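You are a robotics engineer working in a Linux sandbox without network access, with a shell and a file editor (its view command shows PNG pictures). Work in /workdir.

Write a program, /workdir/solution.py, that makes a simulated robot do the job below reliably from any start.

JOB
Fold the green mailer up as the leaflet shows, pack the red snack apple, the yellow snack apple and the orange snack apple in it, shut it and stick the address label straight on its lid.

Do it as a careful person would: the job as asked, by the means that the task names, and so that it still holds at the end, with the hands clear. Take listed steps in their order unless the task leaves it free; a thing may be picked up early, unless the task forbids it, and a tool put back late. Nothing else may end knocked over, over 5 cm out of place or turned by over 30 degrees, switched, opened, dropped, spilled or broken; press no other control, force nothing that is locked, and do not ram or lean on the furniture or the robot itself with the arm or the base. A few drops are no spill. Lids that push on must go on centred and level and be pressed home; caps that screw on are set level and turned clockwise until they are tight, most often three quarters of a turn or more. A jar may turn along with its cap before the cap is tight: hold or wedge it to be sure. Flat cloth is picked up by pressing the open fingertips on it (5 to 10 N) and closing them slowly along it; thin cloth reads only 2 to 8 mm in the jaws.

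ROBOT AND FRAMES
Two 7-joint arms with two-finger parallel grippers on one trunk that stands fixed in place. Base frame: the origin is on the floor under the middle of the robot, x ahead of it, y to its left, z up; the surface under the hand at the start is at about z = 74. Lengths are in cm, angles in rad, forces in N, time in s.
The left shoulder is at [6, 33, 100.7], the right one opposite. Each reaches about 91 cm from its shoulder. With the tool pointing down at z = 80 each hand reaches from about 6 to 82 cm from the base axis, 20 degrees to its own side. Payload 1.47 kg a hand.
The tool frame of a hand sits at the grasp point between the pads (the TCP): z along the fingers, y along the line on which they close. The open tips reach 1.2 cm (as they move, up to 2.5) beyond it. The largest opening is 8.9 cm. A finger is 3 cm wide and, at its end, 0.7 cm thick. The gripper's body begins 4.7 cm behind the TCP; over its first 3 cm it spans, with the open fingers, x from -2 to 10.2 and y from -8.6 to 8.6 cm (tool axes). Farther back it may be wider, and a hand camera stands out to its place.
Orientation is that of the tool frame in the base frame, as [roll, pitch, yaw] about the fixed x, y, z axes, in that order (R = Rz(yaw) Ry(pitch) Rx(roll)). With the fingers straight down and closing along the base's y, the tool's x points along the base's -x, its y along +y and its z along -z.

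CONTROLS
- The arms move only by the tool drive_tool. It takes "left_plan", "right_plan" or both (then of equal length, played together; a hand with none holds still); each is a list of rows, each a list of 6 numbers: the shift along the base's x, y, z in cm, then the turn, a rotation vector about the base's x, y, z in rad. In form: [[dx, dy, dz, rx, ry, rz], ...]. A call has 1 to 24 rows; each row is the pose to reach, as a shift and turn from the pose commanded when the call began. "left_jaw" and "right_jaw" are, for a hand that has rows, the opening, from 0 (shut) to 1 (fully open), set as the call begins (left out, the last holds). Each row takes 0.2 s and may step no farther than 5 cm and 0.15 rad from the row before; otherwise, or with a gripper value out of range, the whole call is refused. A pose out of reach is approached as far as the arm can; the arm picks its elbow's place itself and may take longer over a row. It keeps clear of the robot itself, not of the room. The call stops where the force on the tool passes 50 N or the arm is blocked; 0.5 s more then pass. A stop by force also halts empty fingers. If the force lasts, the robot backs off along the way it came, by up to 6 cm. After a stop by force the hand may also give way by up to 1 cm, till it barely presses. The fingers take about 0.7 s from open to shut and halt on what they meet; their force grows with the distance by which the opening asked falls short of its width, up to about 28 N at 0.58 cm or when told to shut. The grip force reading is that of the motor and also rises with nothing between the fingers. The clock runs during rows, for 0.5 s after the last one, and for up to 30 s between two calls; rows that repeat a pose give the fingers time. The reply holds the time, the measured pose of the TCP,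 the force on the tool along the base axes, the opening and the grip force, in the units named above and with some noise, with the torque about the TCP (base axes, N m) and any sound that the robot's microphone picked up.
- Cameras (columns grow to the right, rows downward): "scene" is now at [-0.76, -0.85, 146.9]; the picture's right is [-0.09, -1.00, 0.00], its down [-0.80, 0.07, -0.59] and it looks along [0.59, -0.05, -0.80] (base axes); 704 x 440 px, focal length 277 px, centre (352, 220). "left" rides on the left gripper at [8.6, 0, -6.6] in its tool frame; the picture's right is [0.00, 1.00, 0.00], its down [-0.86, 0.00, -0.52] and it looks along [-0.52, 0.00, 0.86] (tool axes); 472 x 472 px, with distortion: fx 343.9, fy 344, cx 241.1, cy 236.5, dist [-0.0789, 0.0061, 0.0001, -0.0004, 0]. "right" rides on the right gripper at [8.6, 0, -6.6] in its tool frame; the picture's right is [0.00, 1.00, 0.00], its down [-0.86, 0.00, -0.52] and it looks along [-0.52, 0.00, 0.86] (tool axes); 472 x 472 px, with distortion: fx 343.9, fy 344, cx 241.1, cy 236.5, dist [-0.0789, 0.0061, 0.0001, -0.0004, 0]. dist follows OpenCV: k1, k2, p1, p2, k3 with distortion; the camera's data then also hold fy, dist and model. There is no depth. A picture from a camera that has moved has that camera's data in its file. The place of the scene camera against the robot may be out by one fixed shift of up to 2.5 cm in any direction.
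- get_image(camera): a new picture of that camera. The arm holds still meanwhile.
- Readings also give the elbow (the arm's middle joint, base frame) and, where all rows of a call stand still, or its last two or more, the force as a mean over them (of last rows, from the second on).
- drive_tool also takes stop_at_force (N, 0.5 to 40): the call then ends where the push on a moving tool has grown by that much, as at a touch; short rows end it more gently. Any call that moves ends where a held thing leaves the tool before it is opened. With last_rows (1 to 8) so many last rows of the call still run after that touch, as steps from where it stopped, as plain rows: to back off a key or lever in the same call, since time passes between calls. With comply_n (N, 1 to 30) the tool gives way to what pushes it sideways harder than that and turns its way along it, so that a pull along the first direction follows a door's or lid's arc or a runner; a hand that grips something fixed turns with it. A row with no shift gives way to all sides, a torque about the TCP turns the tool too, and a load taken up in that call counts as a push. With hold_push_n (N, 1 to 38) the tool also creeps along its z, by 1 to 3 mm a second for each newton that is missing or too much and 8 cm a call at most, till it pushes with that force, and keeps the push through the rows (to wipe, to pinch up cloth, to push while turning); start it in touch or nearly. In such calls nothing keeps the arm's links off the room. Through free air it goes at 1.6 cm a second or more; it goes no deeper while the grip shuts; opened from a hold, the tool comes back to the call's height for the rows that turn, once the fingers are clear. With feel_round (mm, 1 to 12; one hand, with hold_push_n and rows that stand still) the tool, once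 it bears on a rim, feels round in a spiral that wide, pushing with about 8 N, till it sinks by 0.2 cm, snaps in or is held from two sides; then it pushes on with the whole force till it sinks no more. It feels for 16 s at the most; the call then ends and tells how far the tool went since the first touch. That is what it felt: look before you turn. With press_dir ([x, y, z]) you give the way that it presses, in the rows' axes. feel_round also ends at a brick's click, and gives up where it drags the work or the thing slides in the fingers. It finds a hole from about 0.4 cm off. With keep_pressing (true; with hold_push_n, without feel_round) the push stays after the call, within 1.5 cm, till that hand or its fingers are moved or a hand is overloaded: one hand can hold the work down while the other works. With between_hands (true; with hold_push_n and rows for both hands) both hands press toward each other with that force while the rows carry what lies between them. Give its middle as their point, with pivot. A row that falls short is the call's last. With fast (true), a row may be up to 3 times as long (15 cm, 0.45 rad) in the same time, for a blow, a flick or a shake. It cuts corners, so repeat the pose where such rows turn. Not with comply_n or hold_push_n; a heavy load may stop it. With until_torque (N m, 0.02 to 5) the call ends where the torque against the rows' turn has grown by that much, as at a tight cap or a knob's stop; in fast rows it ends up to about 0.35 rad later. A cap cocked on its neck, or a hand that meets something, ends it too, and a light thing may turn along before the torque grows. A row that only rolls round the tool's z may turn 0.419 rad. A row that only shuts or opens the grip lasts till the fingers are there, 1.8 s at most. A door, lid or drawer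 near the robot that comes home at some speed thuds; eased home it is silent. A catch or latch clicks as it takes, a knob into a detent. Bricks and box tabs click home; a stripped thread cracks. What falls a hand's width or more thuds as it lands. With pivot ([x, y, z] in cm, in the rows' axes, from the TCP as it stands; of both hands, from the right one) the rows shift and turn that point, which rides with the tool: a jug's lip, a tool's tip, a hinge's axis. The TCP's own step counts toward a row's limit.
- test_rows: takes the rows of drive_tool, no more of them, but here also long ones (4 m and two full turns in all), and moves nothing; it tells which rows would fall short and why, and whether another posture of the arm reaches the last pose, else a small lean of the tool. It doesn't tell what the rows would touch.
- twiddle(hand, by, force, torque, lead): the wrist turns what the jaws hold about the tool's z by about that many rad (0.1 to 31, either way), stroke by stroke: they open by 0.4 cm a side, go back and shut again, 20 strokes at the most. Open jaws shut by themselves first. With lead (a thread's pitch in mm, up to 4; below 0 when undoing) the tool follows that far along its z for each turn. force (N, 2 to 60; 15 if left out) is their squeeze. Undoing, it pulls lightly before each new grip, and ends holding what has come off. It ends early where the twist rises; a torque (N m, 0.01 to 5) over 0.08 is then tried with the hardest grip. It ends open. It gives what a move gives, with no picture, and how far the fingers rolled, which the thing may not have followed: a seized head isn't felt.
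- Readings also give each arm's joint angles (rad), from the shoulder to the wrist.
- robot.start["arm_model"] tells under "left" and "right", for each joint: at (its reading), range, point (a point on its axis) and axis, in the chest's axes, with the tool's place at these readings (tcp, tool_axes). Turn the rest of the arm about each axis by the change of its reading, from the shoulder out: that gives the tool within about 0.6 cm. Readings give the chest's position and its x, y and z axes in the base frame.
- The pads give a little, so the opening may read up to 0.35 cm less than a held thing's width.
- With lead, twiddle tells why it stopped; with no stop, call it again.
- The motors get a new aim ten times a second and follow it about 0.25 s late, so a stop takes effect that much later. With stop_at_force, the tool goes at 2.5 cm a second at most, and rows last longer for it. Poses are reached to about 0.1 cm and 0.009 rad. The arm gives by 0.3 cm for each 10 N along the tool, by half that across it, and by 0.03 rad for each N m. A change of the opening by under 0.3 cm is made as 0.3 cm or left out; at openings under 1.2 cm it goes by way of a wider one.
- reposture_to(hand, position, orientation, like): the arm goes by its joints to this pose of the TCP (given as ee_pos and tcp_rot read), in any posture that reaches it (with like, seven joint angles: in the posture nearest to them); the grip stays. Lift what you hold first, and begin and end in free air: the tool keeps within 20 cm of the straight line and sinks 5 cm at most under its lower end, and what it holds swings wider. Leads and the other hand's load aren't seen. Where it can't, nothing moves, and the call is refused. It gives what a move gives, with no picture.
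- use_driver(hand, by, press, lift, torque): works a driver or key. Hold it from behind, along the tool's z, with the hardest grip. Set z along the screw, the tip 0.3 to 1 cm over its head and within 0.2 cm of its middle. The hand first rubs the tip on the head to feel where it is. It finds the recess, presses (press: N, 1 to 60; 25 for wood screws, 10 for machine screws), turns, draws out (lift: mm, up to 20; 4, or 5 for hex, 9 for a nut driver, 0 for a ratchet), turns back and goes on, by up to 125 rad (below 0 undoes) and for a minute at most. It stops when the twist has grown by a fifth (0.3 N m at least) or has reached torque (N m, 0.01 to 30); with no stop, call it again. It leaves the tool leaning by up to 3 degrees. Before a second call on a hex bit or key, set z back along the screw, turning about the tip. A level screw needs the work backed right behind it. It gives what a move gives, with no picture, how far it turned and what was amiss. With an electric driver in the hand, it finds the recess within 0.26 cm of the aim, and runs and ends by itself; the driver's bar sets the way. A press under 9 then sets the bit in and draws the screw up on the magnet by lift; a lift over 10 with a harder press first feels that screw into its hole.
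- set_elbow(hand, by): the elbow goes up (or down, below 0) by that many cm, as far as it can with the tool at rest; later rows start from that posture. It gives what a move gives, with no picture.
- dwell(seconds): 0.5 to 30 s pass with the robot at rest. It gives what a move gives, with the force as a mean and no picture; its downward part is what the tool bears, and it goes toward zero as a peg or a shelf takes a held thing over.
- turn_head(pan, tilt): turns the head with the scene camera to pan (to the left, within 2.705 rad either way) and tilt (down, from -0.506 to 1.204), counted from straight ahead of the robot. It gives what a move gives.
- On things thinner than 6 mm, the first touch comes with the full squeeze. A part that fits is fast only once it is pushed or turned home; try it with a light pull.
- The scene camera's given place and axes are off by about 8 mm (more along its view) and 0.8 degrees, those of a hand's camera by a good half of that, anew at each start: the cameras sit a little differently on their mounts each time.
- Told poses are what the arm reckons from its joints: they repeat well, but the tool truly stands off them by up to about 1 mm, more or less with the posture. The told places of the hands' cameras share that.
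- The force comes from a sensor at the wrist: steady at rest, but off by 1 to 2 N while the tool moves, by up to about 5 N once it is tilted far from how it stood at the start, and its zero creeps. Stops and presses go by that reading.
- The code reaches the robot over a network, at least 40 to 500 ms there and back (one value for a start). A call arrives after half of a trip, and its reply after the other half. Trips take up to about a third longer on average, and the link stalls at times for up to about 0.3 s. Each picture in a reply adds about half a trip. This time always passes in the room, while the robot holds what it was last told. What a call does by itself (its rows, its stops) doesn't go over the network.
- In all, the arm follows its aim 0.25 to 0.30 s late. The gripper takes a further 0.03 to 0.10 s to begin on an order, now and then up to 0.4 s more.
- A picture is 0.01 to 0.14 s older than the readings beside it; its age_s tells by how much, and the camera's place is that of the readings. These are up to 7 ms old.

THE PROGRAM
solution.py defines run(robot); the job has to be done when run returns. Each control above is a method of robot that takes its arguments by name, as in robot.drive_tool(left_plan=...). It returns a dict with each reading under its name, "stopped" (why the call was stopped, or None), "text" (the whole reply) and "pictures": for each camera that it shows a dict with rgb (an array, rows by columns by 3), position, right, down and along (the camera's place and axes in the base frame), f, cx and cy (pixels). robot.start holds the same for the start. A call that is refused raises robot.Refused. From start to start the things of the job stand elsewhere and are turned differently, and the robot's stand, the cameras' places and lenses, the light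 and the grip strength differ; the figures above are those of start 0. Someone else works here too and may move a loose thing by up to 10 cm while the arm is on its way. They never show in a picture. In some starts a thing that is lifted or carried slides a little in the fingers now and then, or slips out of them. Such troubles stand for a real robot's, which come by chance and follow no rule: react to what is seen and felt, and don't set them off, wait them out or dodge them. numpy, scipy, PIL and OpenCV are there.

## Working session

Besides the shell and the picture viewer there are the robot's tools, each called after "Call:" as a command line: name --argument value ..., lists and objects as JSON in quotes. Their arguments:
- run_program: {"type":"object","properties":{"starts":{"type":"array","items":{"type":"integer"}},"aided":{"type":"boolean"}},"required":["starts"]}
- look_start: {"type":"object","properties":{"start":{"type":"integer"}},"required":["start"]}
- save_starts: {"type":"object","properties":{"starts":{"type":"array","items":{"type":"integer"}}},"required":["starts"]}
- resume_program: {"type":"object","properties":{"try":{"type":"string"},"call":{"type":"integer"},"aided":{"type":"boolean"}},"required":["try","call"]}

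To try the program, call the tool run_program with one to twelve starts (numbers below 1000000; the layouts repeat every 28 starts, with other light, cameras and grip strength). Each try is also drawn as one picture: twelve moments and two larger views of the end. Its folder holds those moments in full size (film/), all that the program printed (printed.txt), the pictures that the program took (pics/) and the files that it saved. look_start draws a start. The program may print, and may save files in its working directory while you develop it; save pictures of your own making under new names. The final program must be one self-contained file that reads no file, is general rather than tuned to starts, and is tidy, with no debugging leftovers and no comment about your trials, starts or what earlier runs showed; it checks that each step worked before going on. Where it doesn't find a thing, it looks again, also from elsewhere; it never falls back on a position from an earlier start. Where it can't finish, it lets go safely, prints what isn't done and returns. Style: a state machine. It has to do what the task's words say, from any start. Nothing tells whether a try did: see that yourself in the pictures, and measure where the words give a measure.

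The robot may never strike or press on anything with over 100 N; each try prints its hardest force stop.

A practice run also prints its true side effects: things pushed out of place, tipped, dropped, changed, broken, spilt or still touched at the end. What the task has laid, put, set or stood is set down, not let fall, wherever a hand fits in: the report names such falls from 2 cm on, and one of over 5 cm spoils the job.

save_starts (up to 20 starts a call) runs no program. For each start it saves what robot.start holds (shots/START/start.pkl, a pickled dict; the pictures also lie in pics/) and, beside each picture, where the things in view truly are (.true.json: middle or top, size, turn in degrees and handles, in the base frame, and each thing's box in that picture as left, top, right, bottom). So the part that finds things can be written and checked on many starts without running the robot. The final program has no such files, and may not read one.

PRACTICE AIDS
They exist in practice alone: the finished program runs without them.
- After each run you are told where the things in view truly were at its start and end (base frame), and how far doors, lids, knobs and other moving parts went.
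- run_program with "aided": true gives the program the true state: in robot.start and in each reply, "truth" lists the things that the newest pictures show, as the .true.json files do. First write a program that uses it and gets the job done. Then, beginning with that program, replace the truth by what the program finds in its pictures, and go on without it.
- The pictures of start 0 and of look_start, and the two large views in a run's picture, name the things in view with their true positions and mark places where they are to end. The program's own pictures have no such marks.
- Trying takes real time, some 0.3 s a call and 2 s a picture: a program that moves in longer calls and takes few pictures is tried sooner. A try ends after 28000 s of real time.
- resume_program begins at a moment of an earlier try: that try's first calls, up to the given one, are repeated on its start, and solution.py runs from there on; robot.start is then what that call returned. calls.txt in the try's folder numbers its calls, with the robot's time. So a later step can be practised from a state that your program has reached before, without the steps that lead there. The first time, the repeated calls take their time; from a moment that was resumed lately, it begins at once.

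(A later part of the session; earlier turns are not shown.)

```bash
cd /workdir && cat src/c_moves.py
```

```text
# ---------------------------------------------------------------- the moves
# They are written for the right hand in the mailer's frame, and mirrored for the left.

FRONT_HINGE, BACK_HINGE, LID_HINGE = vec(0, -5.9, 0.15), vec(0, 5.9, 0.15), vec(0, 5.9, 7.03)
WALL, LID = 6.88, 11.49


def ray(degrees, end=1):
    """The direction of the back wall, or of the front wall (end -1), raised by that angle."""
    return vec(0, end * cos(degrees), sin(degrees))


def lid_axes(opening):
    """The directions along the lid from its hinge and out of its top."""
    return ray(opening, -1), ray(opening + 90, -1)


def lookout(hand, box):
    """Beside the box and above it, with the camera on it."""
    hand.travel(box.side(hand.side).tip((18, -3, 17), -UP, X), gap=0)


def look_inside(hand, box):
    hand.travel(box.side(hand.side).tip((3, -4.5, 17), -UP, X), gap=0)


# The flat blank slides between two shut fingers set into opposite notches of its outline.

NOTCHES = {'wing': (vec(12.9, 13.2), vec(2.4, 0.6)),
           'tuck': (vec(10.3, 25.05), vec(1.3, 1.0)),
           'flap': (vec(17.1, -6.75), vec(1.3, -1.3))}
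CAGES = [(('wing', 1), ('wing', -1)), (('tuck', 1), ('flap', -1)), (('tuck', -1), ('flap', 1))]
Finger = collections.namedtuple('Finger', 'arm notch side camera')


def in_notch(finger, blank, out=0.0, height=0.0):
    F, (seat, way_out) = blank.side(finger.side), NOTCHES[finger.notch]
    away = (F.point(*seat, 0) - finger.arm.shoulder)[:2]
    lean = np.clip((norm(away) - 68) / 0.42, 0, 14) * (finger.notch == 'wing') * (unit(away) @ F.R[:2, 1] > 0.7)
    return F.tip((*(seat + out * way_out), height + 0.05 + 0.7 * sin(lean)), (0, sin(lean), -cos(lean)),
                 finger.camera * X)


def together(bot, fingers, way, step=3.0, **options):
    """Moves both fingers through a list of (blank, out, height)."""
    return bot.play({finger.arm: finger.arm.line(*[in_notch(finger, *place) for place in way], step=step)
                     for finger in fingers}, **options)


def poise_at_notches(bot, fingers, blank):
    bot.travel({finger.arm: finger.arm.free_route(in_notch(finger, blank, 0.8, 9), gap=0) for finger in fingers}, 0)


def steer_blank(bot, fingers, way):
    together(bot, fingers, [(way[0], 0.8, 2)])
    if together(bot, fingers, [(way[0], 0.8, 0.15)], step=0.4, stop_at_force=8):
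        raise Trouble('a finger met something beside the blank')
    together(bot, fingers, [(way[0], 0.7, -0.25), (way[0], 0, -0.25)], step=0.4)
    together(bot, fingers, [(frame, 0, -0.25) for frame in way[1:]], step=5)
    together(bot, fingers, [(way[-1], 0.2, -0.1), (way[-1], 0.8, 0.1)], step=0.7)
    together(bot, fingers, [(way[-1], 0.8, 9)])


# The back wall: tipping the blank over the table's edge lifts its far end for a finger to get under.

def under_tuck(F, angle, gap, x=6.0, radius=22.0):
    tilt, lean = np.interp(angle, (6, 30, 80, 120), (25, 0, 0, -30)), np.interp(angle, (20, 85), (-15, 25))
    along, normal = ray(min(angle, 100)), ray(min(angle, 100) + 90)
    fingers = (-X * cos(lean) - along * sin(lean)) * cos(tilt) - normal * sin(tilt)
    point = BACK_HINGE + x * X + (radius + (x - 6) * sin(lean)) * ray(angle) - 0.15 * normal
    return F.tip(point, fingers, along, gap, -normal)


def poise_at_tuck(hand, helper, blank):
    F = blank.side(hand.side)
    hand.travel(under_tuck(F, 6, OPEN, 14) + 12 * UP, gap=OPEN)
    helper.travel(F.tip((-7, -13.3, 8), -UP, -Y), gap=0)


def get_under_tuck(hand, helper, blank, overhang):
    F = blank.side(hand.side)
    hand.move(under_tuck(F, 6, OPEN, 14))
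    helper.move(F.tip((-7, -13.3, 0.6), -UP, -Y))
    helper.move(F.tip((-7, -13.3, 0.3 - (overhang - 0.8) * sin(15.5)), -UP, -Y), step=0.3)
    hand.move(under_tuck(F, 6, OPEN))
    helper.move(F.tip((-7, -13.3, 1.5), -UP, -Y), step=0.5)
    helper.move(F.tip((-7, -13.3, 4), -UP, -Y))


def sweep_back_wall(hand, helper, blank):
    F = blank.side(hand.side)
    pin = F.touch((-8, -3, 0.3), UP, (0, 0.6, -0.79), -Y)
    helper.travel(pin + 3 * UP)
    helper.press(pin, 17)
    hand.move(*[under_tuck(F, angle, OPEN) for angle in range(10, 41, 5)])
    hand.move(*[under_tuck(F, angle, 5) for angle in range(45, 130, 4)], gap=5)
    hand.move(*[under_tuck(F, angle, 5) for angle in range(124, 60, -7)], under_tuck(F, 58, 5, 13, 25),
              under_tuck(F, 62, 5, 20, 25))
    helper.move(pin + 3 * UP, pin + F.along(-4, 0, 10))


# The front wall overhangs the table's edge. It is folded nearly flat, as it springs back by half.

def pin_base(helper, blank, y):
    F = blank.side(helper.side)
    pin = F.touch((0, y, 0.3), UP, (-0.8, 0, -1), X)
    if helper.aim and norm(helper.aim.p - pin.p) < 5:
        helper.move(helper.aim + 1.5 * UP)
    else:
        helper.travel(pin + 9 * UP, F.point(16, 2, 20), gap=0)
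    helper.press(pin, 19)


def on_front_wall(angle):
    return FRONT_HINGE + 3.2 * X + 5.4 * ray(angle, -1) + 0.15 * ray(angle - 90, -1)


def raise_front_wall(hand, blank):
    F, fingers = blank.side(hand.side), vec(0, sin(18), -cos(18))

    def ramp(*point):
        return F.tip(vec(*point) - 1.5 * axes(fingers, Y)[:, 0], fingers, Y)

    hand.travel(ramp(3.2, -13.5, 9), gap=0)
    hand.move(ramp(3.2, -13.5, -3), ramp(3.2, -12.55, -3))
    hand.move(ramp(3.2, -11.4, 0.6), ramp(3.2, -10, 3), *[ramp(*on_front_wall(angle)) for angle in range(55, 110, 6)],
              step=0.7)
    hand.move(*[ramp(*on_front_wall(angle)) for angle in (95, 75, 55)], ramp(3.2, -12.5, 6.5), step=1.5)


def over_front_wall(F, angle):
    return F.touch(on_front_wall(angle) - 0.7 * Y, UP, (-0.55, 0, -1), X)


def poise_at_front_wall(hand, blank):
    hand.travel(over_front_wall(blank.side(hand.side), 50) + blank.along(0, -3.5, 4), gap=0)


def fold_front_wall(hand, helper, blank, force):
    F = blank.side(hand.side)
    over, idle = functools.partial(over_front_wall, F), hand.force[2]
    hand.move(over(50) + F.along(0, -3, 0), *[over(angle) for angle in (*range(50, 171, 5), 173)], step=1)
    hand.bear(idle + force)
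    hand.move(*[over(angle) for angle in range(166, 59, -10)], over(55) + F.along(0, -1, 6), step=1.5)
    helper.move(helper.aim + 3 * UP, helper.aim + F.along(-6, -2, 12), helper.aim + F.along(-16, -5, 16))


# From now on one hand holds the mailer by a corner of its lid while the other works.

def lid_grip(hand, box, back, lid):
    along = ray(back + lid)
    return box.side(hand.side).tip(BACK_HINGE + WALL * ray(back) + 7 * X + 9.9 * along,
                                   -X * sin(72) - along * cos(72), along)


def poise_at_lid(hand, box, back, lid):
    hand.travel(lid_grip(hand, box, back, lid).back(11) + 2 * UP, gap=7)


def grip_lid(hand, box, back, lid):
    grip = lid_grip(hand, box, back, lid)
    hand.move(grip.back(7), grip)
    hand.grip(0)


def leave_lid(hand):
    hand.grip(4)
    hand.move(hand.aim.back(9), hand.aim.back(13) + 3 * UP)


def stand_back_wall(holder, box, back, lid):
    """Brings the back wall upright, presses the base down and keeps the lid out of the side flap's way."""
    idle = holder.force[2]
    holder.move(*[lid_grip(holder, box, back + share * (89 - back), lid + share * (8 - lid))
                  for share in np.linspace(0, 1, 7)[1:]], step=1.5)
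    holder.bear(idle + 10)
    hinge = box.point(*(BACK_HINGE + WALL * ray(89)))
    holder.move(holder.aim.turned(hinge, rot(box.along(1, 0, 0), -6)), turn=0.04)


def low(F, *point):
    """The shut fingers reaching in from the side."""
    return F.tip(point, (-sin(53), 0.12, -cos(53)), -Y)


def on_flap(F, hinge, along, outward, fingers, off):
    """The side of the shut fingertips against the outer face of a panel."""
    R = axes(fingers, -Y)
    half = 1.5 * abs(R[:, 0] @ outward) + 0.7 * abs(R[:, 1] @ outward)
    return F.tip(hinge + along + (0.15 + half + off) * outward, fingers, -Y)


def on_ear(F, end, wall, ear, off=0.0):
    normal = ray(wall + 90, end)
    rise = np.interp(ear, (0, 45), (3.2, 3.8)) if end > 0 else 2.0
    skew = 0.0 if end > 0 else np.interp(ear, (40, 130), (0, -0.15))
    return on_flap(F, vec(10, 5.9 * end, 0.15) + rise * ray(wall, end), 3.8 * (X * cos(ear) + normal * sin(ear)),
                   X * sin(ear) - normal * cos(ear), vec(-sin(53), skew, -cos(53)), off)


def flatten(hand, pose_at, squeeze):
    """Folds an ear or a wing flat against its panel, so that it springs back to a right angle."""
    hand.move(*[pose_at(angle) for angle in (*range(0, 166, 15), 177)], step=1.4)
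    hand.move(pose_at(180, -squeeze), step=0.4, stop_at_force=5)
    hand.move(*[pose_at(angle) for angle in (165, 140, 115, 90, 70)])


def fold_ears(hand, box, back):
    F = box.side(hand.side)
    hand.travel(low(F, 17, -13, 12), gap=0)
    hand.move(low(F, 13, -12.8, 2.2), low(F, 13.2, -9, 2.2))
    flatten(hand, functools.partial(on_ear, F, -1, 90), 0.6)
    hand.move(low(F, 18, -1, 6), low(F, 18.5, 11.5, 4.5), low(F, 13.6, 11.2, 1.4))
    flatten(hand, functools.partial(on_ear, F, 1, back), 0.3)
    hand.move(low(F, 19, 2, 8), low(F, 20, -2, 14))


def nudge_front_wall(hand, box, angle):
    F = box.side(hand.side)
    hand.travel(low(F, 14, -11, 12), gap=0)
    hand.move(low(F, 7, -10.5, 5.5))
    hand.move(low(F, 7, -7.55 - 5.35 * sin(90 - angle), 5.5), step=0.6)
    hand.move(low(F, 7, -10.5, 5.5), low(F, 15, -11, 14))


def raise_side(hand, holder, box, station, back, lid):
    """Gets under the side flap while the holder lifts the box, and curls it over the ears."""
    F, grip = box.side(hand.side), lid_grip(holder, station, back, lid)
    hand.travel(low(F, 26.5, 0, 11), gap=0)
    holder.move(grip + 4 * UP, step=1.5)
    hand.move(low(F, 26.5, 0, 1), low(F, 23.6, 0, 1))
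    holder.move(grip, step=1.5)
    stand_back_wall(holder, station, back, lid)
    arc = [(10.75 + radius * cos(angle), 0.15 + radius * sin(angle)) for radius, angle in (
        (12.9, 15), (12.8, 27), (12.4, 38), (12, 50), (12, 62), (12, 74), (12, 83), (12, 88.5))]
    hand.move(*[low(F, x, -1, z) for x, z in arc + [(10, 12.2), (8.3, 11.6), (6.5, 9.9), (5.7, 8.3)]], step=1.4)
    hand.move(low(F, 5.7, -1, 6.3), step=1, stop_at_force=15)
    hand.move(low(F, 6.5, -1.5, 11), low(F, 11, -1.5, 15), low(F, 18, -1.5, 17))


def latch_side(hand, box, curl):
    """Rolls the side flap down inside the box with one finger and squeezes the double wall home."""
    F, stoop = box.side(hand.side), np.interp(curl, (65, 95), (0, 1))

    def straddle(x, z, gap):
        return F.tip((x, -1, z), -UP, -Y, gap, -X)

    hand.travel(straddle(18, 17, 6.5), gap=6.5)
    hand.move(straddle(16, 10.5, 6.5), straddle(12, 9.8 - 0.8 * stoop, 6.5))
    way = [straddle(x - 0.7 * stoop * (z < 9), z - 0.7 * stoop * (z > 9), 6.5)
           for x, z in ((9.2, 9.4), (7.2, 8.2), (6.1, 6.4), (6, 5.3))]
    for gap, poses in [(6.5, way)] + [(gap, [straddle(10.7 - gap, z, gap)])
                                      for gap, z in ((5.5, 4.4), (4.7, 3.4), (4.0, 2.2), (3.8, 0.9))]:
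        if hand.move(*poses, gap=gap, step=0.7, stop_at_force=20):
            hand.move(hand.aim + 10 * UP, gap=6.5)
            raise Trouble('the side flap does not roll in')
    for gap in (3.0, 2.3, 1.6):
        hand.move(straddle(10.6 - gap, 0.95, gap), gap=gap)
    hand.move(straddle(10, 1.0, 0), gap=0)
    hand.move(straddle(10, 0.65, 0), step=0.2)
    hand.grip(4)
    hand.move(hand.aim + 10 * UP, hand.aim + F.along(8, -3, 16))


def seat_side(hand, box):
    """Presses on top of the double wall, so that its tabs go into their slots."""
    F = box.side(hand.side)
    hand.travel(F.tip((9.4, -1, 11), -UP, -Y), gap=0)
    hand.move(F.tip((9.4, -1, 8), -UP, -Y))
    hand.move(F.tip((9.4, -1, 6.4), -UP, -Y), step=0.2, stop_at_force=14)
    hand.move(F.tip((9.4, -1, 10), -UP, -Y), F.tip((16, -2, 16), -UP, -Y))


# The apples.

SLOTS = [(-4.4, 2.0, 0.0), (3.8, 2.0, 0.0), (-0.3, -1.9, 0.6)]


def around_apple(centre, R, off=0.0):
    return Pose(centre + R[:, 2] * (0.9 - tip_reach(2 * APPLE)) + off * R[:, 0], R)


def apple_grips(arm, apple, tool, off=0.0, leans=(0, 10, 20, 30)):
    """Poses round an apple on the table, with the tool's tilt kept as far as may be."""
    centre = vec(*apple, TABLE + APPLE)
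    away = centre - arm.shoulder
    twist = math.degrees(math.atan2(-away[1], -away[0]) - math.atan2(tool[1, 0], tool[0, 0]))
    for lean, heading in itertools.product(leans, (*range(60, 301, 30), 30, 330)):
        yield around_apple(centre, rot(np.cross(away, UP), lean) @ rot(UP, twist - arm.side * heading) @ tool, off)


def take_apple(hand, grip):
    hand.move(grip.back(6))
    if hand.move(grip, step=0.5, stop_at_force=7):
        raise Trouble('a finger came down on the apple')
    hand.grip(0)
    hand.move(grip + 1.5 * UP, grip + 11 * UP)


def set_apple_down(hand, put, start, play):
    """Lowers the apple till it stands, and opens the jaws by that much play."""
    hand.move(put.back(start))
    hand.move(put.back(1), put + -0.3 * UP, step=0.4, stop_at_force=4)
    if hand.pose.p[2] > put.p[2] + 2:
        hand.move(put.back(9))
        raise Trouble('something is under the apple')
    hand.grip(min(OPEN, hand.gap + play))
    hand.move(put.back(7.5))


def slot_pose(box, slot):
    x, y, off = slot
    R = axes(box.along(0.05 * x, 0.17 if y > 0 else 0.06, -1), box.along(0, -1, 0))
    return around_apple(box.point(x, y, APPLE + 0.3), R, off)


def over_slot(box, slot):
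    return Pose(box.point(slot[0], -5, 14), slot_pose(box, slot).R)


# The lid: its wings, its tuck flap and its own hinge are creased first.

def on_wing(F, angle, off=0.0):
    fingers = vec(-sin(60), np.interp(angle, (40, 130), (0, 0.15)), -cos(60))
    along = np.interp(angle, (0, 90, 180), (4.8, 4.0, 4.8)) * vec(cos(angle), -sin(angle), 0)
    return on_flap(F, LID_HINGE + vec(9.2, 0, 5.8), along, vec(sin(angle), cos(angle), 0), fingers, off)


def fold_wing(hand, box):
    F = box.side(hand.side)
    hand.travel(on_wing(F, 0, 2) + F.along(6, 0, 3), gap=0)
    hand.move(on_wing(F, 0, 2), on_wing(F, 0, 0.5))
    flatten(hand, functools.partial(on_wing, F), 0.3)
    hand.move(on_wing(F, 70) + F.along(5, 0, 2))


def wing_grip(F, opening, x=6.2, gap=0.6, behind=0.0):
    along, normal = lid_axes(opening)
    return F.tip(LID_HINGE + x * X + 8 * along + (0.15 + behind) * normal, -X * sin(80) - along * cos(80), -along,
                 gap, normal)


def grip_wing(hand, box):
    """Pinches the folded wing flat against the upright lid."""
    F = box.side(hand.side)
    hand.travel(wing_grip(F, 90, 15, 5.4, 0.8) + 2 * UP, gap=5.4)
    hand.move(wing_grip(F, 90, 11, 5.4, 0.8), wing_grip(F, 90, 6.2, 5.4, 0.8), step=1.3)
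    for gap in (4.2, 3.0, 1.8):
        hand.move(wing_grip(F, 90, 6.2, gap, 0.3), gap=gap)
    hand.move(wing_grip(F, 90), gap=0)


def fold_tuck(hand, box):
    F = box.side(hand.side)

    def on_tuck(angle, off=0.0):
        along, normal = lid_axes(90 - angle)
        point = LID_HINGE + vec(3.5, 0, LID) + np.interp(angle, (0, 60), (5.0, 4.6)) * along + (0.15 + off) * normal
        return F.touch(point, normal, (-sin(45), -0.1, -cos(45)), Y)

    hand.travel(on_tuck(0, 2) + F.along(3, 0, 5), F.point(17, 3, 27))
    hand.move(on_tuck(0, 2), on_tuck(0, 0.5))
    hand.move(*[on_tuck(angle) for angle in (*range(0, 91, 15), 103, 115)], step=1.4)
    hand.move(*[on_tuck(angle) for angle in (90, 65, 40)], on_tuck(40) + F.along(12, 0, 4))


def crease_lid(hand, box):
    F = box.side(hand.side)
    hand.move(*[wing_grip(F, opening) for opening in (*range(80, 29, -10), 40, 50, 60)], step=1.2)
    for gap in (1.8, 3.0, 4.0):
        hand.move(wing_grip(F, 60, 6.2, gap, 0.4), gap=gap)
    hand.move(wing_grip(F, 60, 14, 4.0, 0.4), wing_grip(F, 60, 18, 4.0, 0.4) + 5 * UP, step=2)


def shut_lid(hand, helper, box):
    """One finger bears on the lid and the other steers the tuck flap in, while the helper backs the box."""
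    F, gap = box.side(hand.side), 7.0

    def backstop(off):
        return box.side(helper.side).touch((1, 6.15 + off, 5.4), Y, (-0.8, -0.35, -0.5), Y)

    def on_tuck(opening, tuck, radius):
        along, normal = lid_axes(opening - tuck)
        return LID_HINGE + LID * lid_axes(opening)[0] + radius * along + 0.15 * normal

    def cap(opening, tuck, sink=0.0):
        far, near = [(on_tuck(opening, tuck, radius) + gap * Y - LID_HINGE) @ lid_axes(opening)[1] - 0.15
                     for radius in (5.6, 4.6)]
        radius = min(4.6, 5.6 + far / (near - far)) if tuck > 80 else 4.6
        return F.tip(on_tuck(opening, tuck, radius) + X - sink * UP, -UP, X, gap, -Y)

    def thumb(opening, sink):
        return F.tip(LID_HINGE + X + 4.6 * lid_axes(opening)[0] + (0.17 - sink) * UP, -UP, X, 8.5, Y)

    helper.travel(backstop(4) + F.along(-5, 0, 9), gap=0)
    helper.move(backstop(2), backstop(0))
    hand.travel(cap(62, 50) + 5 * UP, F.point(16, -2, 24), gap=gap)
    hand.move(cap(62, 50), cap(55, 62), cap(47, 70), cap(42, 82), cap(41, 94), cap(41, 105), cap(38, 114, 0.1), step=1.2)
    hand.move(cap(32, 113, 0.3), cap(25, 109, 0.5), cap(19, 105, 0.6), step=0.7)
    hand.move(thumb(17, 0.5), gap=8.5, step=0.3)
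    hand.move(thumb(9, 0.5), thumb(2, 0.5), step=0.3)
    hand.move(hand.aim + 2.5 * UP, F.tip((1, -3.8, 10.5), -UP, X, 8.5, Y))
    hand.move(F.tip((1, -3.8, 6.3), -UP, X, 8.5, Y), step=0.3, stop_at_force=8)
    hand.move(hand.aim + 4 * UP, hand.aim + F.along(6, 0, 10))
    helper.move(backstop(3) + F.along(-3, 0, 8), backstop(3) + F.along(-12, -3, 12))


# The label is peeled off by a front corner and rolled onto the lid from its far edge.

LID_TOP = 7.2
HANGING = {'x': 0, 'y': 0, 'yaw': 0, 'droop': -19, 'sag': -11, 'curl': -3}
Pinch = collections.namedtuple('Pinch', 'heading camera')
PINCHES = [Pinch(55, 1), Pinch(65, 1), Pinch(45, 1), Pinch(75, 1), Pinch(55, -1), Pinch(45, -1), Pinch(35, 1)]


def label_grip(label, pinch, bend=30):
    along = ray(-bend)
    point = vec(-2.7, -1.7, FEEDER_TOP) - (1.3 + 1.5 * sin(pinch.heading)) * along
    return label.tip(point, X * sin(pinch.heading) + along * cos(pinch.heading),
                     pinch.camera * (X * cos(pinch.heading) - along * sin(pinch.heading)))


def poise_at_label(hand, label, pinch):
    hand.travel(label_grip(label, pinch) + label.along(-2, -6, 8), gap=4.4)


def peel_label(hand, label, pinch):
    grip = label_grip(label, pinch)
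    hand.move(grip + label.along(-1, -4, 2.5), grip + label.along(0, -3, 1.2))
    hand.move(grip, step=1)
    hand.grip(0)
    if hand.move(grip + label.along(1.5, 1, 2.5), step=0.35, stop_at_force=20):
        raise Trouble('the label does not come off')
    hand.move(grip + label.along(2, 0, 13))


def label_spot(box):
    return Frame(*box.point(1.8, 0.15, 0)[:2], box.yaw)


def rolled_out(spot, pinch, held, share):
    """The hand's pose with the label's far corner in its place: the label hangs at share 0 and lies at share 1."""
    def far_corner(state):
        R, shift = LABEL.frames(state)[-1]
        return Pose(R @ vec(5, 5, 0) + shift, R)

    up = far_corner(held).R.T @ ray(100)
    tilt = rot(np.cross(up, UP), (1 - share) * math.degrees(math.acos(up[2])))
    shape = {**held, **{hinge: (1 - share) * held[hinge] for hinge in ('droop', 'sag', 'curl')}}
    shape['droop'] += 36 * share
    return label_grip(Frame(0, 0, 0), pinch, 0).carried(
        far_corner(shape), Pose(spot.point(5, 5, LID_TOP - 0.2 + 0.4 * share), spot.R @ tilt))


def hover_label(hand, spot, pinch):
    hover = rolled_out(spot, pinch, HANGING, 0) + spot.along(-1, -1.5, 3.2)
    hand.travel(hover + 6 * UP)
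    hand.move(hover)


def dab(hand, spot, x, y):
    hand.move(spot.tip((x, y, LID_TOP + 0.7), -UP, X), step=2)
    hand.move(spot.tip((x, y, LID_TOP - 1), -UP, X), step=0.25, stop_at_force=3)
    hand.move(hand.aim + 0.9 * UP)


def lay_label(hand, helper, spot, pinch, held):
    way = [rolled_out(spot, pinch, held, share) for share in np.linspace(0, 1, 9)]
    hand.move(way[0] + 2.5 * UP, *3 * [way[0] + 1.2 * UP], step=1)
    hand.move(*way, step=0.4, turn=0.04)
    helper.travel(spot.tip((3.3, 3.3, LID_TOP + 5), -UP, X), gap=0)
    dab(helper, spot, 3.3, 3.3)
    hand.grip(1.6)
    hand.move(hand.aim + spot.along(-2, -2.5, 1.2), step=0.8)
    hand.move(hand.aim + spot.along(-10, -3, 12))


def smooth_label(hand, spot):
    hand.travel(spot.tip((3.3, 3.3, LID_TOP + 2.5), -UP, X), gap=0)
    for x, y in ((1, 1), (0, 1), (-1, 1), (-1, 0), (0, 0), (1, 0), (1, -1), (0, -1), (-1, -1)):
        dab(hand, spot, 3.3 * x, 3.3 * y)
    hand.move(hand.aim + 3 * UP, hand.aim + spot.along(10, 0, 14))
```

```bash
cd /workdir && cat src/d_plan.py
```

```text
# ---------------------------------------------------------------- planning
# The shapes are the angles at which the hinges come to rest after each piece of work.

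BACK_UP = {'back': 54}
FRONT_UP = {'front': 92, ('front ear', 1): -41, ('front ear', -1): -41}
TUCK_CREASED = {'tuck': 57}
LID_CREASED = {'lid': 28, ('wing', 1): 103}
AJAR = {'lid': 48, 'tuck': 60}
SHUT = {'lid': 91, 'tuck': 88}
PIVOT = vec(0, 7, 0)
MARGIN = 1.0


def ears_in(side):
    return {('front ear', side): 92, ('back ear', side): 95, 'front': 82}


def flap(side, outer, top, inner):
    return {('outer', side): outer, ('top', side): top, ('inner', side): inner}


def raised(side):
    return flap(side, 50, 52, 7)


def sprung(side):
    return flap(side, 52, 55, 45)


def latched(side):
    return {**flap(side, 90, 81, 99), 'back': 88, 'front': 88}


def aside(arm):
    """Out of the way of the work and of the head's view."""
    return Pose((37, -38 * arm.side, 115), axes(-UP, X))


def apart(first, second):
    return cKDTree(first).query(second)[0].min()


def viewpoint(arm, room, target, heading, height):
    """A pose from which the hand's camera looks down at a target from about that side, or None."""
    for drop, turn in itertools.product((0, 4, 8), (0, 20, -20, 40, -40)):
        side = vec(cos(heading + turn), sin(heading + turn), 0) * vec(1, -arm.side, 0)
        pose = Pose(target + (height - drop) * (UP + 0.6 * side) - 4.6 * side, axes(-UP, side))
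        if room.clearance(hand_points(pose, OPEN)) > 5 and arm.kinematics.follows([pose]):
            return pose
    return None


class Understudy:
    """Stands in for an arm while work is rehearsed, and notes where the hand would go."""

    force = np.zeros(3)

    def __init__(self, arm):
        self.side, self.kinematics = arm.side, arm.kinematics
        self.aim, self.gap, self.ways, self.points = None, 0.0, [], []

    def travel(self, goal, *via, gap=None):
        self.aim = goal
        self.ways.append([])
        self.move(goal, gap=gap)

    def move(self, *way, gap=None, **options):
        self.grip(gap)
        for pose in way:
            self.points += [hand_points(step, self.gap) for step in self.aim.steps_to(pose, 2, 0.2)]
            self.ways[-1].append(pose)
            self.aim = pose

    def grip(self, gap):
        self.gap = self.gap if gap is None else gap

    def press(self, pose, force):
        self.move(pose)

    def bear(self, force):
        pass


class Rehearsal:
    """The room and the reach that a piece of work takes, wherever the mailer lies."""

    def __init__(self, work, hand, other, shape):
        self.hand, self.arms, box = hand, [Understudy(hand), Understudy(other)], Frame(0, 0, 0)
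        work(*self.arms, box)
        self.mailer = box.local(MAILER.surface(placed(shape, box)))
        points = box.local(np.concatenate([points for arm in self.arms for points in arm.points]))
        self.points = np.r_[self.mailer, np.unique((points * 1.5).round(), axis=0) / 1.5]

    def footprint(self, box):
        return self.points @ box.R.T + box.origin

    def within_reach(self, box):
        return all(arm.kinematics.follows([pose.turned(TABLE * UP, box.R) + vec(box.x, box.y, 0) for pose in way])
                   for arm in self.arms for way in arm.ways)


def holding(work, back):
    """The work of one hand, together with the other one's hold on the lid."""
    def both(hand, holder, box):
        poise_at_lid(holder, box, back, 0)
        grip_lid(holder, box, back, 0)
        work(hand, holder, box)
    return both


def back_wall_work(hand, helper, blank):
    poise_at_tuck(hand, helper, blank)
    get_under_tuck(hand, helper, blank, 4.8)
    sweep_back_wall(hand, helper, blank)


def front_wall_work(hand, helper, blank):
    pin_base(helper, blank, 2.5)
    raise_front_wall(hand, blank)
    poise_at_front_wall(hand, blank)
    fold_front_wall(hand, helper, blank, 26)


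def ear_work(hand, holder, box):
    fold_ears(hand, box, BACK_UP['back'])


def flap_work(hand, holder, box):
    nudge_front_wall(hand, box, 86)
    raise_side(hand, holder, box, box, 60, 0)


def latch_work(hand, holder, box):
    latch_side(hand, box, 55)


def side_work(hand, holder, box):
    flap_work(hand, holder, box)
    latch_work(hand, holder, box)


def packing_work(hand, holder, box):
    for slot in SLOTS:
        hand.travel(over_slot(box, slot), gap=OPEN)
        hand.move(slot_pose(box, slot))


def closing_work(hand, other, box):
    fold_wing(hand, box)
    grip_wing(hand, box)
    fold_wing(other, box)
    fold_tuck(other, box)
    crease_lid(hand, box)
    shut_lid(hand, other, box)


def sticking_work(hand, helper, box, pinch):
    hover_label(hand, label_spot(box), pinch)
    lay_label(hand, helper, label_spot(box), pinch, HANGING)
    smooth_label(helper, label_spot(box))


def label_work(pinch):
    def work(hand, other, box):
        closing_work(hand, other, box)
        sticking_work(other, hand, box, pinch)
    return work


class Plan:
    """Where the mailer is to lie for each stage, so that the arms reach it and touch nothing else."""

    def __init__(self, bot, room):
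        self.bot, self.room, self.stations, self.hands, self.zones = bot, room, {}, {}, {'slide': None}
        self.lay_out('slide', None)

    def lay_out(self, stage, box):
        """Plans the stages from this one on, for a mailer that lies there now."""
        left, right = self.bot.arms
        self.done = list(itertools.takewhile(lambda name: name != stage, self.zones))
        self.last, self.shape = box, {}
        self.add('back wall', self.edge_places(), (back_wall_work, right, 0), (back_wall_work, left, 6))
        self.shape.update(BACK_UP)
        self.add('front wall', self.edge_places(), (front_wall_work, left, 0), (front_wall_work, right, 3))
        self.shape.update(FRONT_UP)
        for hand in (right, left):
            self.add(f'{hand.name} ears', self.work_places(hand), (holding(ear_work, 54), hand, 0))
            self.shape.update(ears_in(hand.side))
        for hand in (left, right):
            self.add(f'{hand.name} flap', self.work_places(hand), (holding(side_work, self.shape['back']), hand, 0),
                     (holding(flap_work, self.shape['back']), hand, 12))
            self.shape.update(raised(hand.side), back=88)
            self.add(f'{hand.name} latch', self.work_places(hand), (holding(latch_work, 88), hand, 0))
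            self.shape.update(latched(hand.side))
        self.add('pack', self.work_places(right), (holding(packing_work, 88), right, 0))
        self.add('close', self.work_places(None), (holding(label_work(self.pinch(self.room.feeder)), 88), right, 0))

    def edge_places(self):
        """Places with the front wall beyond the table's edge, each with how ill it suits."""
        return [(Frame(self.room.edge(y) + inset, y, -90), 0.3 * abs(y) + 2 * abs(inset - 8))
                for y in range(-34, 9, 2) for inset in (8, 7, 6, 5)]

    def work_places(self, hand):
        middle = -4.5 + 4.5 * hand.side if hand else -5
        nearest = self.room.edge(0) + 7.5
        return [(Frame(x, y, yaw), 0.6 * abs(x - 48) + 0.2 * abs(y - middle) + 0.4 * abs(yaw + 90))
                for x in sorted({max(x, nearest) for x in (39, 42, 45, 48, 51, 54)})
                for y in range(-40, 11, 2) for yaw in (-90, -100, -80, -110, -70)]

    def add(self, stage, places, *ways):
        """Picks the best place, and the best of the ways to do a stage: its work, its hand and a handicap."""
        if stage in self.done:
            return
        choices = []
        for work, hand, handicap in ways:
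            rehearsal = Rehearsal(work, hand, self.bot.other(hand), self.shape)
            for box, cost in places:
                room = self.room.clearance(rehearsal.footprint(box))
                if room >= MARGIN:
                    shift = 0 if self.last is None or box.near(self.last, 0.1, 0.1) else 3
                    choices.append((handicap + cost + shift + 2 * max(0, 2.5 - room), rehearsal, box))
        for _, rehearsal, box in sorted(choices, key=lambda choice: choice[0]):
            way = [frame.point(0, 0, 0) + rehearsal.mailer @ frame.R.T for frame in blend(self.last or box, box)]
            if self.room.clearance(np.concatenate(way)) >= MARGIN / 2 and rehearsal.within_reach(box):
                self.stations[stage], self.hands[stage], self.last = box, rehearsal.hand, box
                self.zones[stage] = low_part(np.concatenate([rehearsal.footprint(box), *way]))
                return
        raise Trouble(f'there is no room for the {stage}')

    def pinch(self, label, box=None):
        """A way to pinch the label that the left arm reaches at the feeder, and also over the box."""
        for pinch in PINCHES:
            hand, helper = Understudy(self.bot.left), Understudy(self.bot.right)
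            poise_at_label(hand, label, pinch)
            peel_label(hand, label, pinch)
            if box:
                sticking_work(hand, helper, box, pinch)
            if all(map(hand.kinematics.follows, hand.ways)):
                return pinch
        raise Trouble('the label is out of reach')

    def slide(self, blank):
        """Finds strokes that bring the flat blank to the table's edge: straight, or turned in a free place."""
        goal, flat = self.stations['back wall'], MAILER.surface({'x': 0, 'y': 0, 'yaw': 0}) - TABLE * UP
        turn, edge = signed(goal.yaw - blank.yaw), self.room.edge(0)
        ways = []
        for yaw in [blank.yaw + way for way in (turn, turn - math.copysign(360, turn)) if abs(way) < 250]:
            end = Frame(goal.x, goal.y, yaw)
            ways.append(blend(blank, end))
            for x, y in itertools.product(np.arange(edge + 8, edge + 33, 3), range(-30, 13, 3)):
                ways.append(blend(blank, around(x, y, blank.yaw), around(x, y, yaw), end))
        enough = min(MARGIN, self.room.clearance(flat @ blank.R.T + blank.origin) - 0.2)
        for way in sorted(ways, key=len):
            swept = np.concatenate([flat @ frame.R.T + frame.origin for frame in way])
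            if self.room.clearance(swept) >= enough and (strokes := self.strokes_along(way)):
                hands = [hand_points(in_notch(finger, frame, 1), 0)
                         for fingers, frames in strokes for finger in fingers for frame in frames]
                self.zones['slide'] = low_part(np.concatenate([swept, *hands]))
                return strokes
        raise Trouble('there is no room to turn the blank')

    def strokes_along(self, way):
        """Splits a way into stretches, each with a pair of fingers that can steer the blank along it."""
        strokes = []
        while len(way) > 1:
            lasts = functools.cache(functools.partial(self.steers, way))
            pairs = [[Finger(arm, *notch, camera * notch[1]) for arm, notch, camera in zip(arms, cage, cameras)]
                     for cage in CAGES for arms in itertools.permutations(self.bot.arms)
                     for cameras in itertools.product((1, -1), repeat=2)]
            count, fingers = 0, None
            for pair in pairs:
                if count < len(way) and min(map(lasts, pair)) > count:
                    clear = leading(hands_apart(pair, frame) for frame in way[:min(map(lasts, pair))])
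                    count, fingers = max((count, fingers), (clear, pair), key=lambda choice: choice[0])
            if count < min(4, len(way)):
                return None
            strokes.append((fingers, way[:count]))
            way = way[count - 1:]
        return strokes

    def steers(self, way, finger):
        """For how many frames of a way a finger can stay in its notch, and leave it."""
        clear = leading(min(self.room.clearance(hand_points(in_notch(finger, frame, out), 0)) for out in (0, 1))
                        >= MARGIN / 2 for frame in way)
        return clear and finger.arm.kinematics.passes([in_notch(finger, frame, 0.6, 5) for frame in way[:clear]])

    def free_stages(self, apple, stage):
        """For how many stages from this one on an apple is out of the way."""
        stages = list(self.zones)
        return leading(self.zones[name].query(apple)[0] > APPLE + 1.5 for name in stages[stages.index(stage):])

    def parking_places(self, apple, others, stage):
        """Free places on the table, first those that are near and stay out of the way the longest."""
        places, shoulder = [], self.bot.right.shoulder[:2]
        for x, y in itertools.product(np.arange(5, 50, 2), np.arange(5, 110, 2)):
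            place = vec(self.room.edge(apple[1]) + x, self.room.right + y)
            reach, stages = norm(place - shoulder), self.free_stages(place, stage)
            if (stages and 28 < reach < 70 and all(norm(place - other) > 8 for other in others)
                    and self.room.clearance(vec(*place, TABLE + APPLE)[None]) > 6):
                crowded = max(0, 7 - min(x, y)) + max(0, reach - 60) + max(0, 7 - self.zones[stage].query(place)[0])
                places.append((norm(place - apple) + 4 * crowded - 30 * stages, place))
        return [place for _, place in sorted(places, key=lambda choice: choice[0])]


def leading(checks):
    return sum(1 for _ in itertools.takewhile(bool, checks))


def low_part(points):
    """What would meet an apple on the table, seen from above."""
    return cKDTree(points[points[:, 2] < TABLE + 2 * APPLE + 1.5, :2])


def around(x, y, yaw):
    """The blank's frame with the middle of the sheet at a point."""
    return Frame(*Frame(x, y, yaw).point(*-PIVOT)[:2], yaw)


def blend(*frames):
    """Small steps through these frames, turning about the middle of the sheet."""
    way = [frames[0]]
    for start, end in zip(frames, frames[1:]):
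        first, last = (vec(*frame.point(*PIVOT)[:2], frame.yaw) for frame in (start, end))
        count = math.ceil(max(norm((last - first)[:2]) / 1.2, abs(last[2] - first[2]) / 3, 1e-3))
        way += [around(*step) for step in np.linspace(first, last, count + 1)[1:]]
    return way


def hands_apart(fingers, blank):
    """Whether the hands, and the arms seen from above, keep clear of each other."""
    poses = [in_notch(finger, blank) for finger in fingers]
    arms = [np.linspace(finger.arm.shoulder, pose.p, 15)[:, :2] for finger, pose in zip(fingers, poses)]
    return apart(*arms) > 17 and apart(*(hand_points(pose, 0) for pose in poses)) > 8
```

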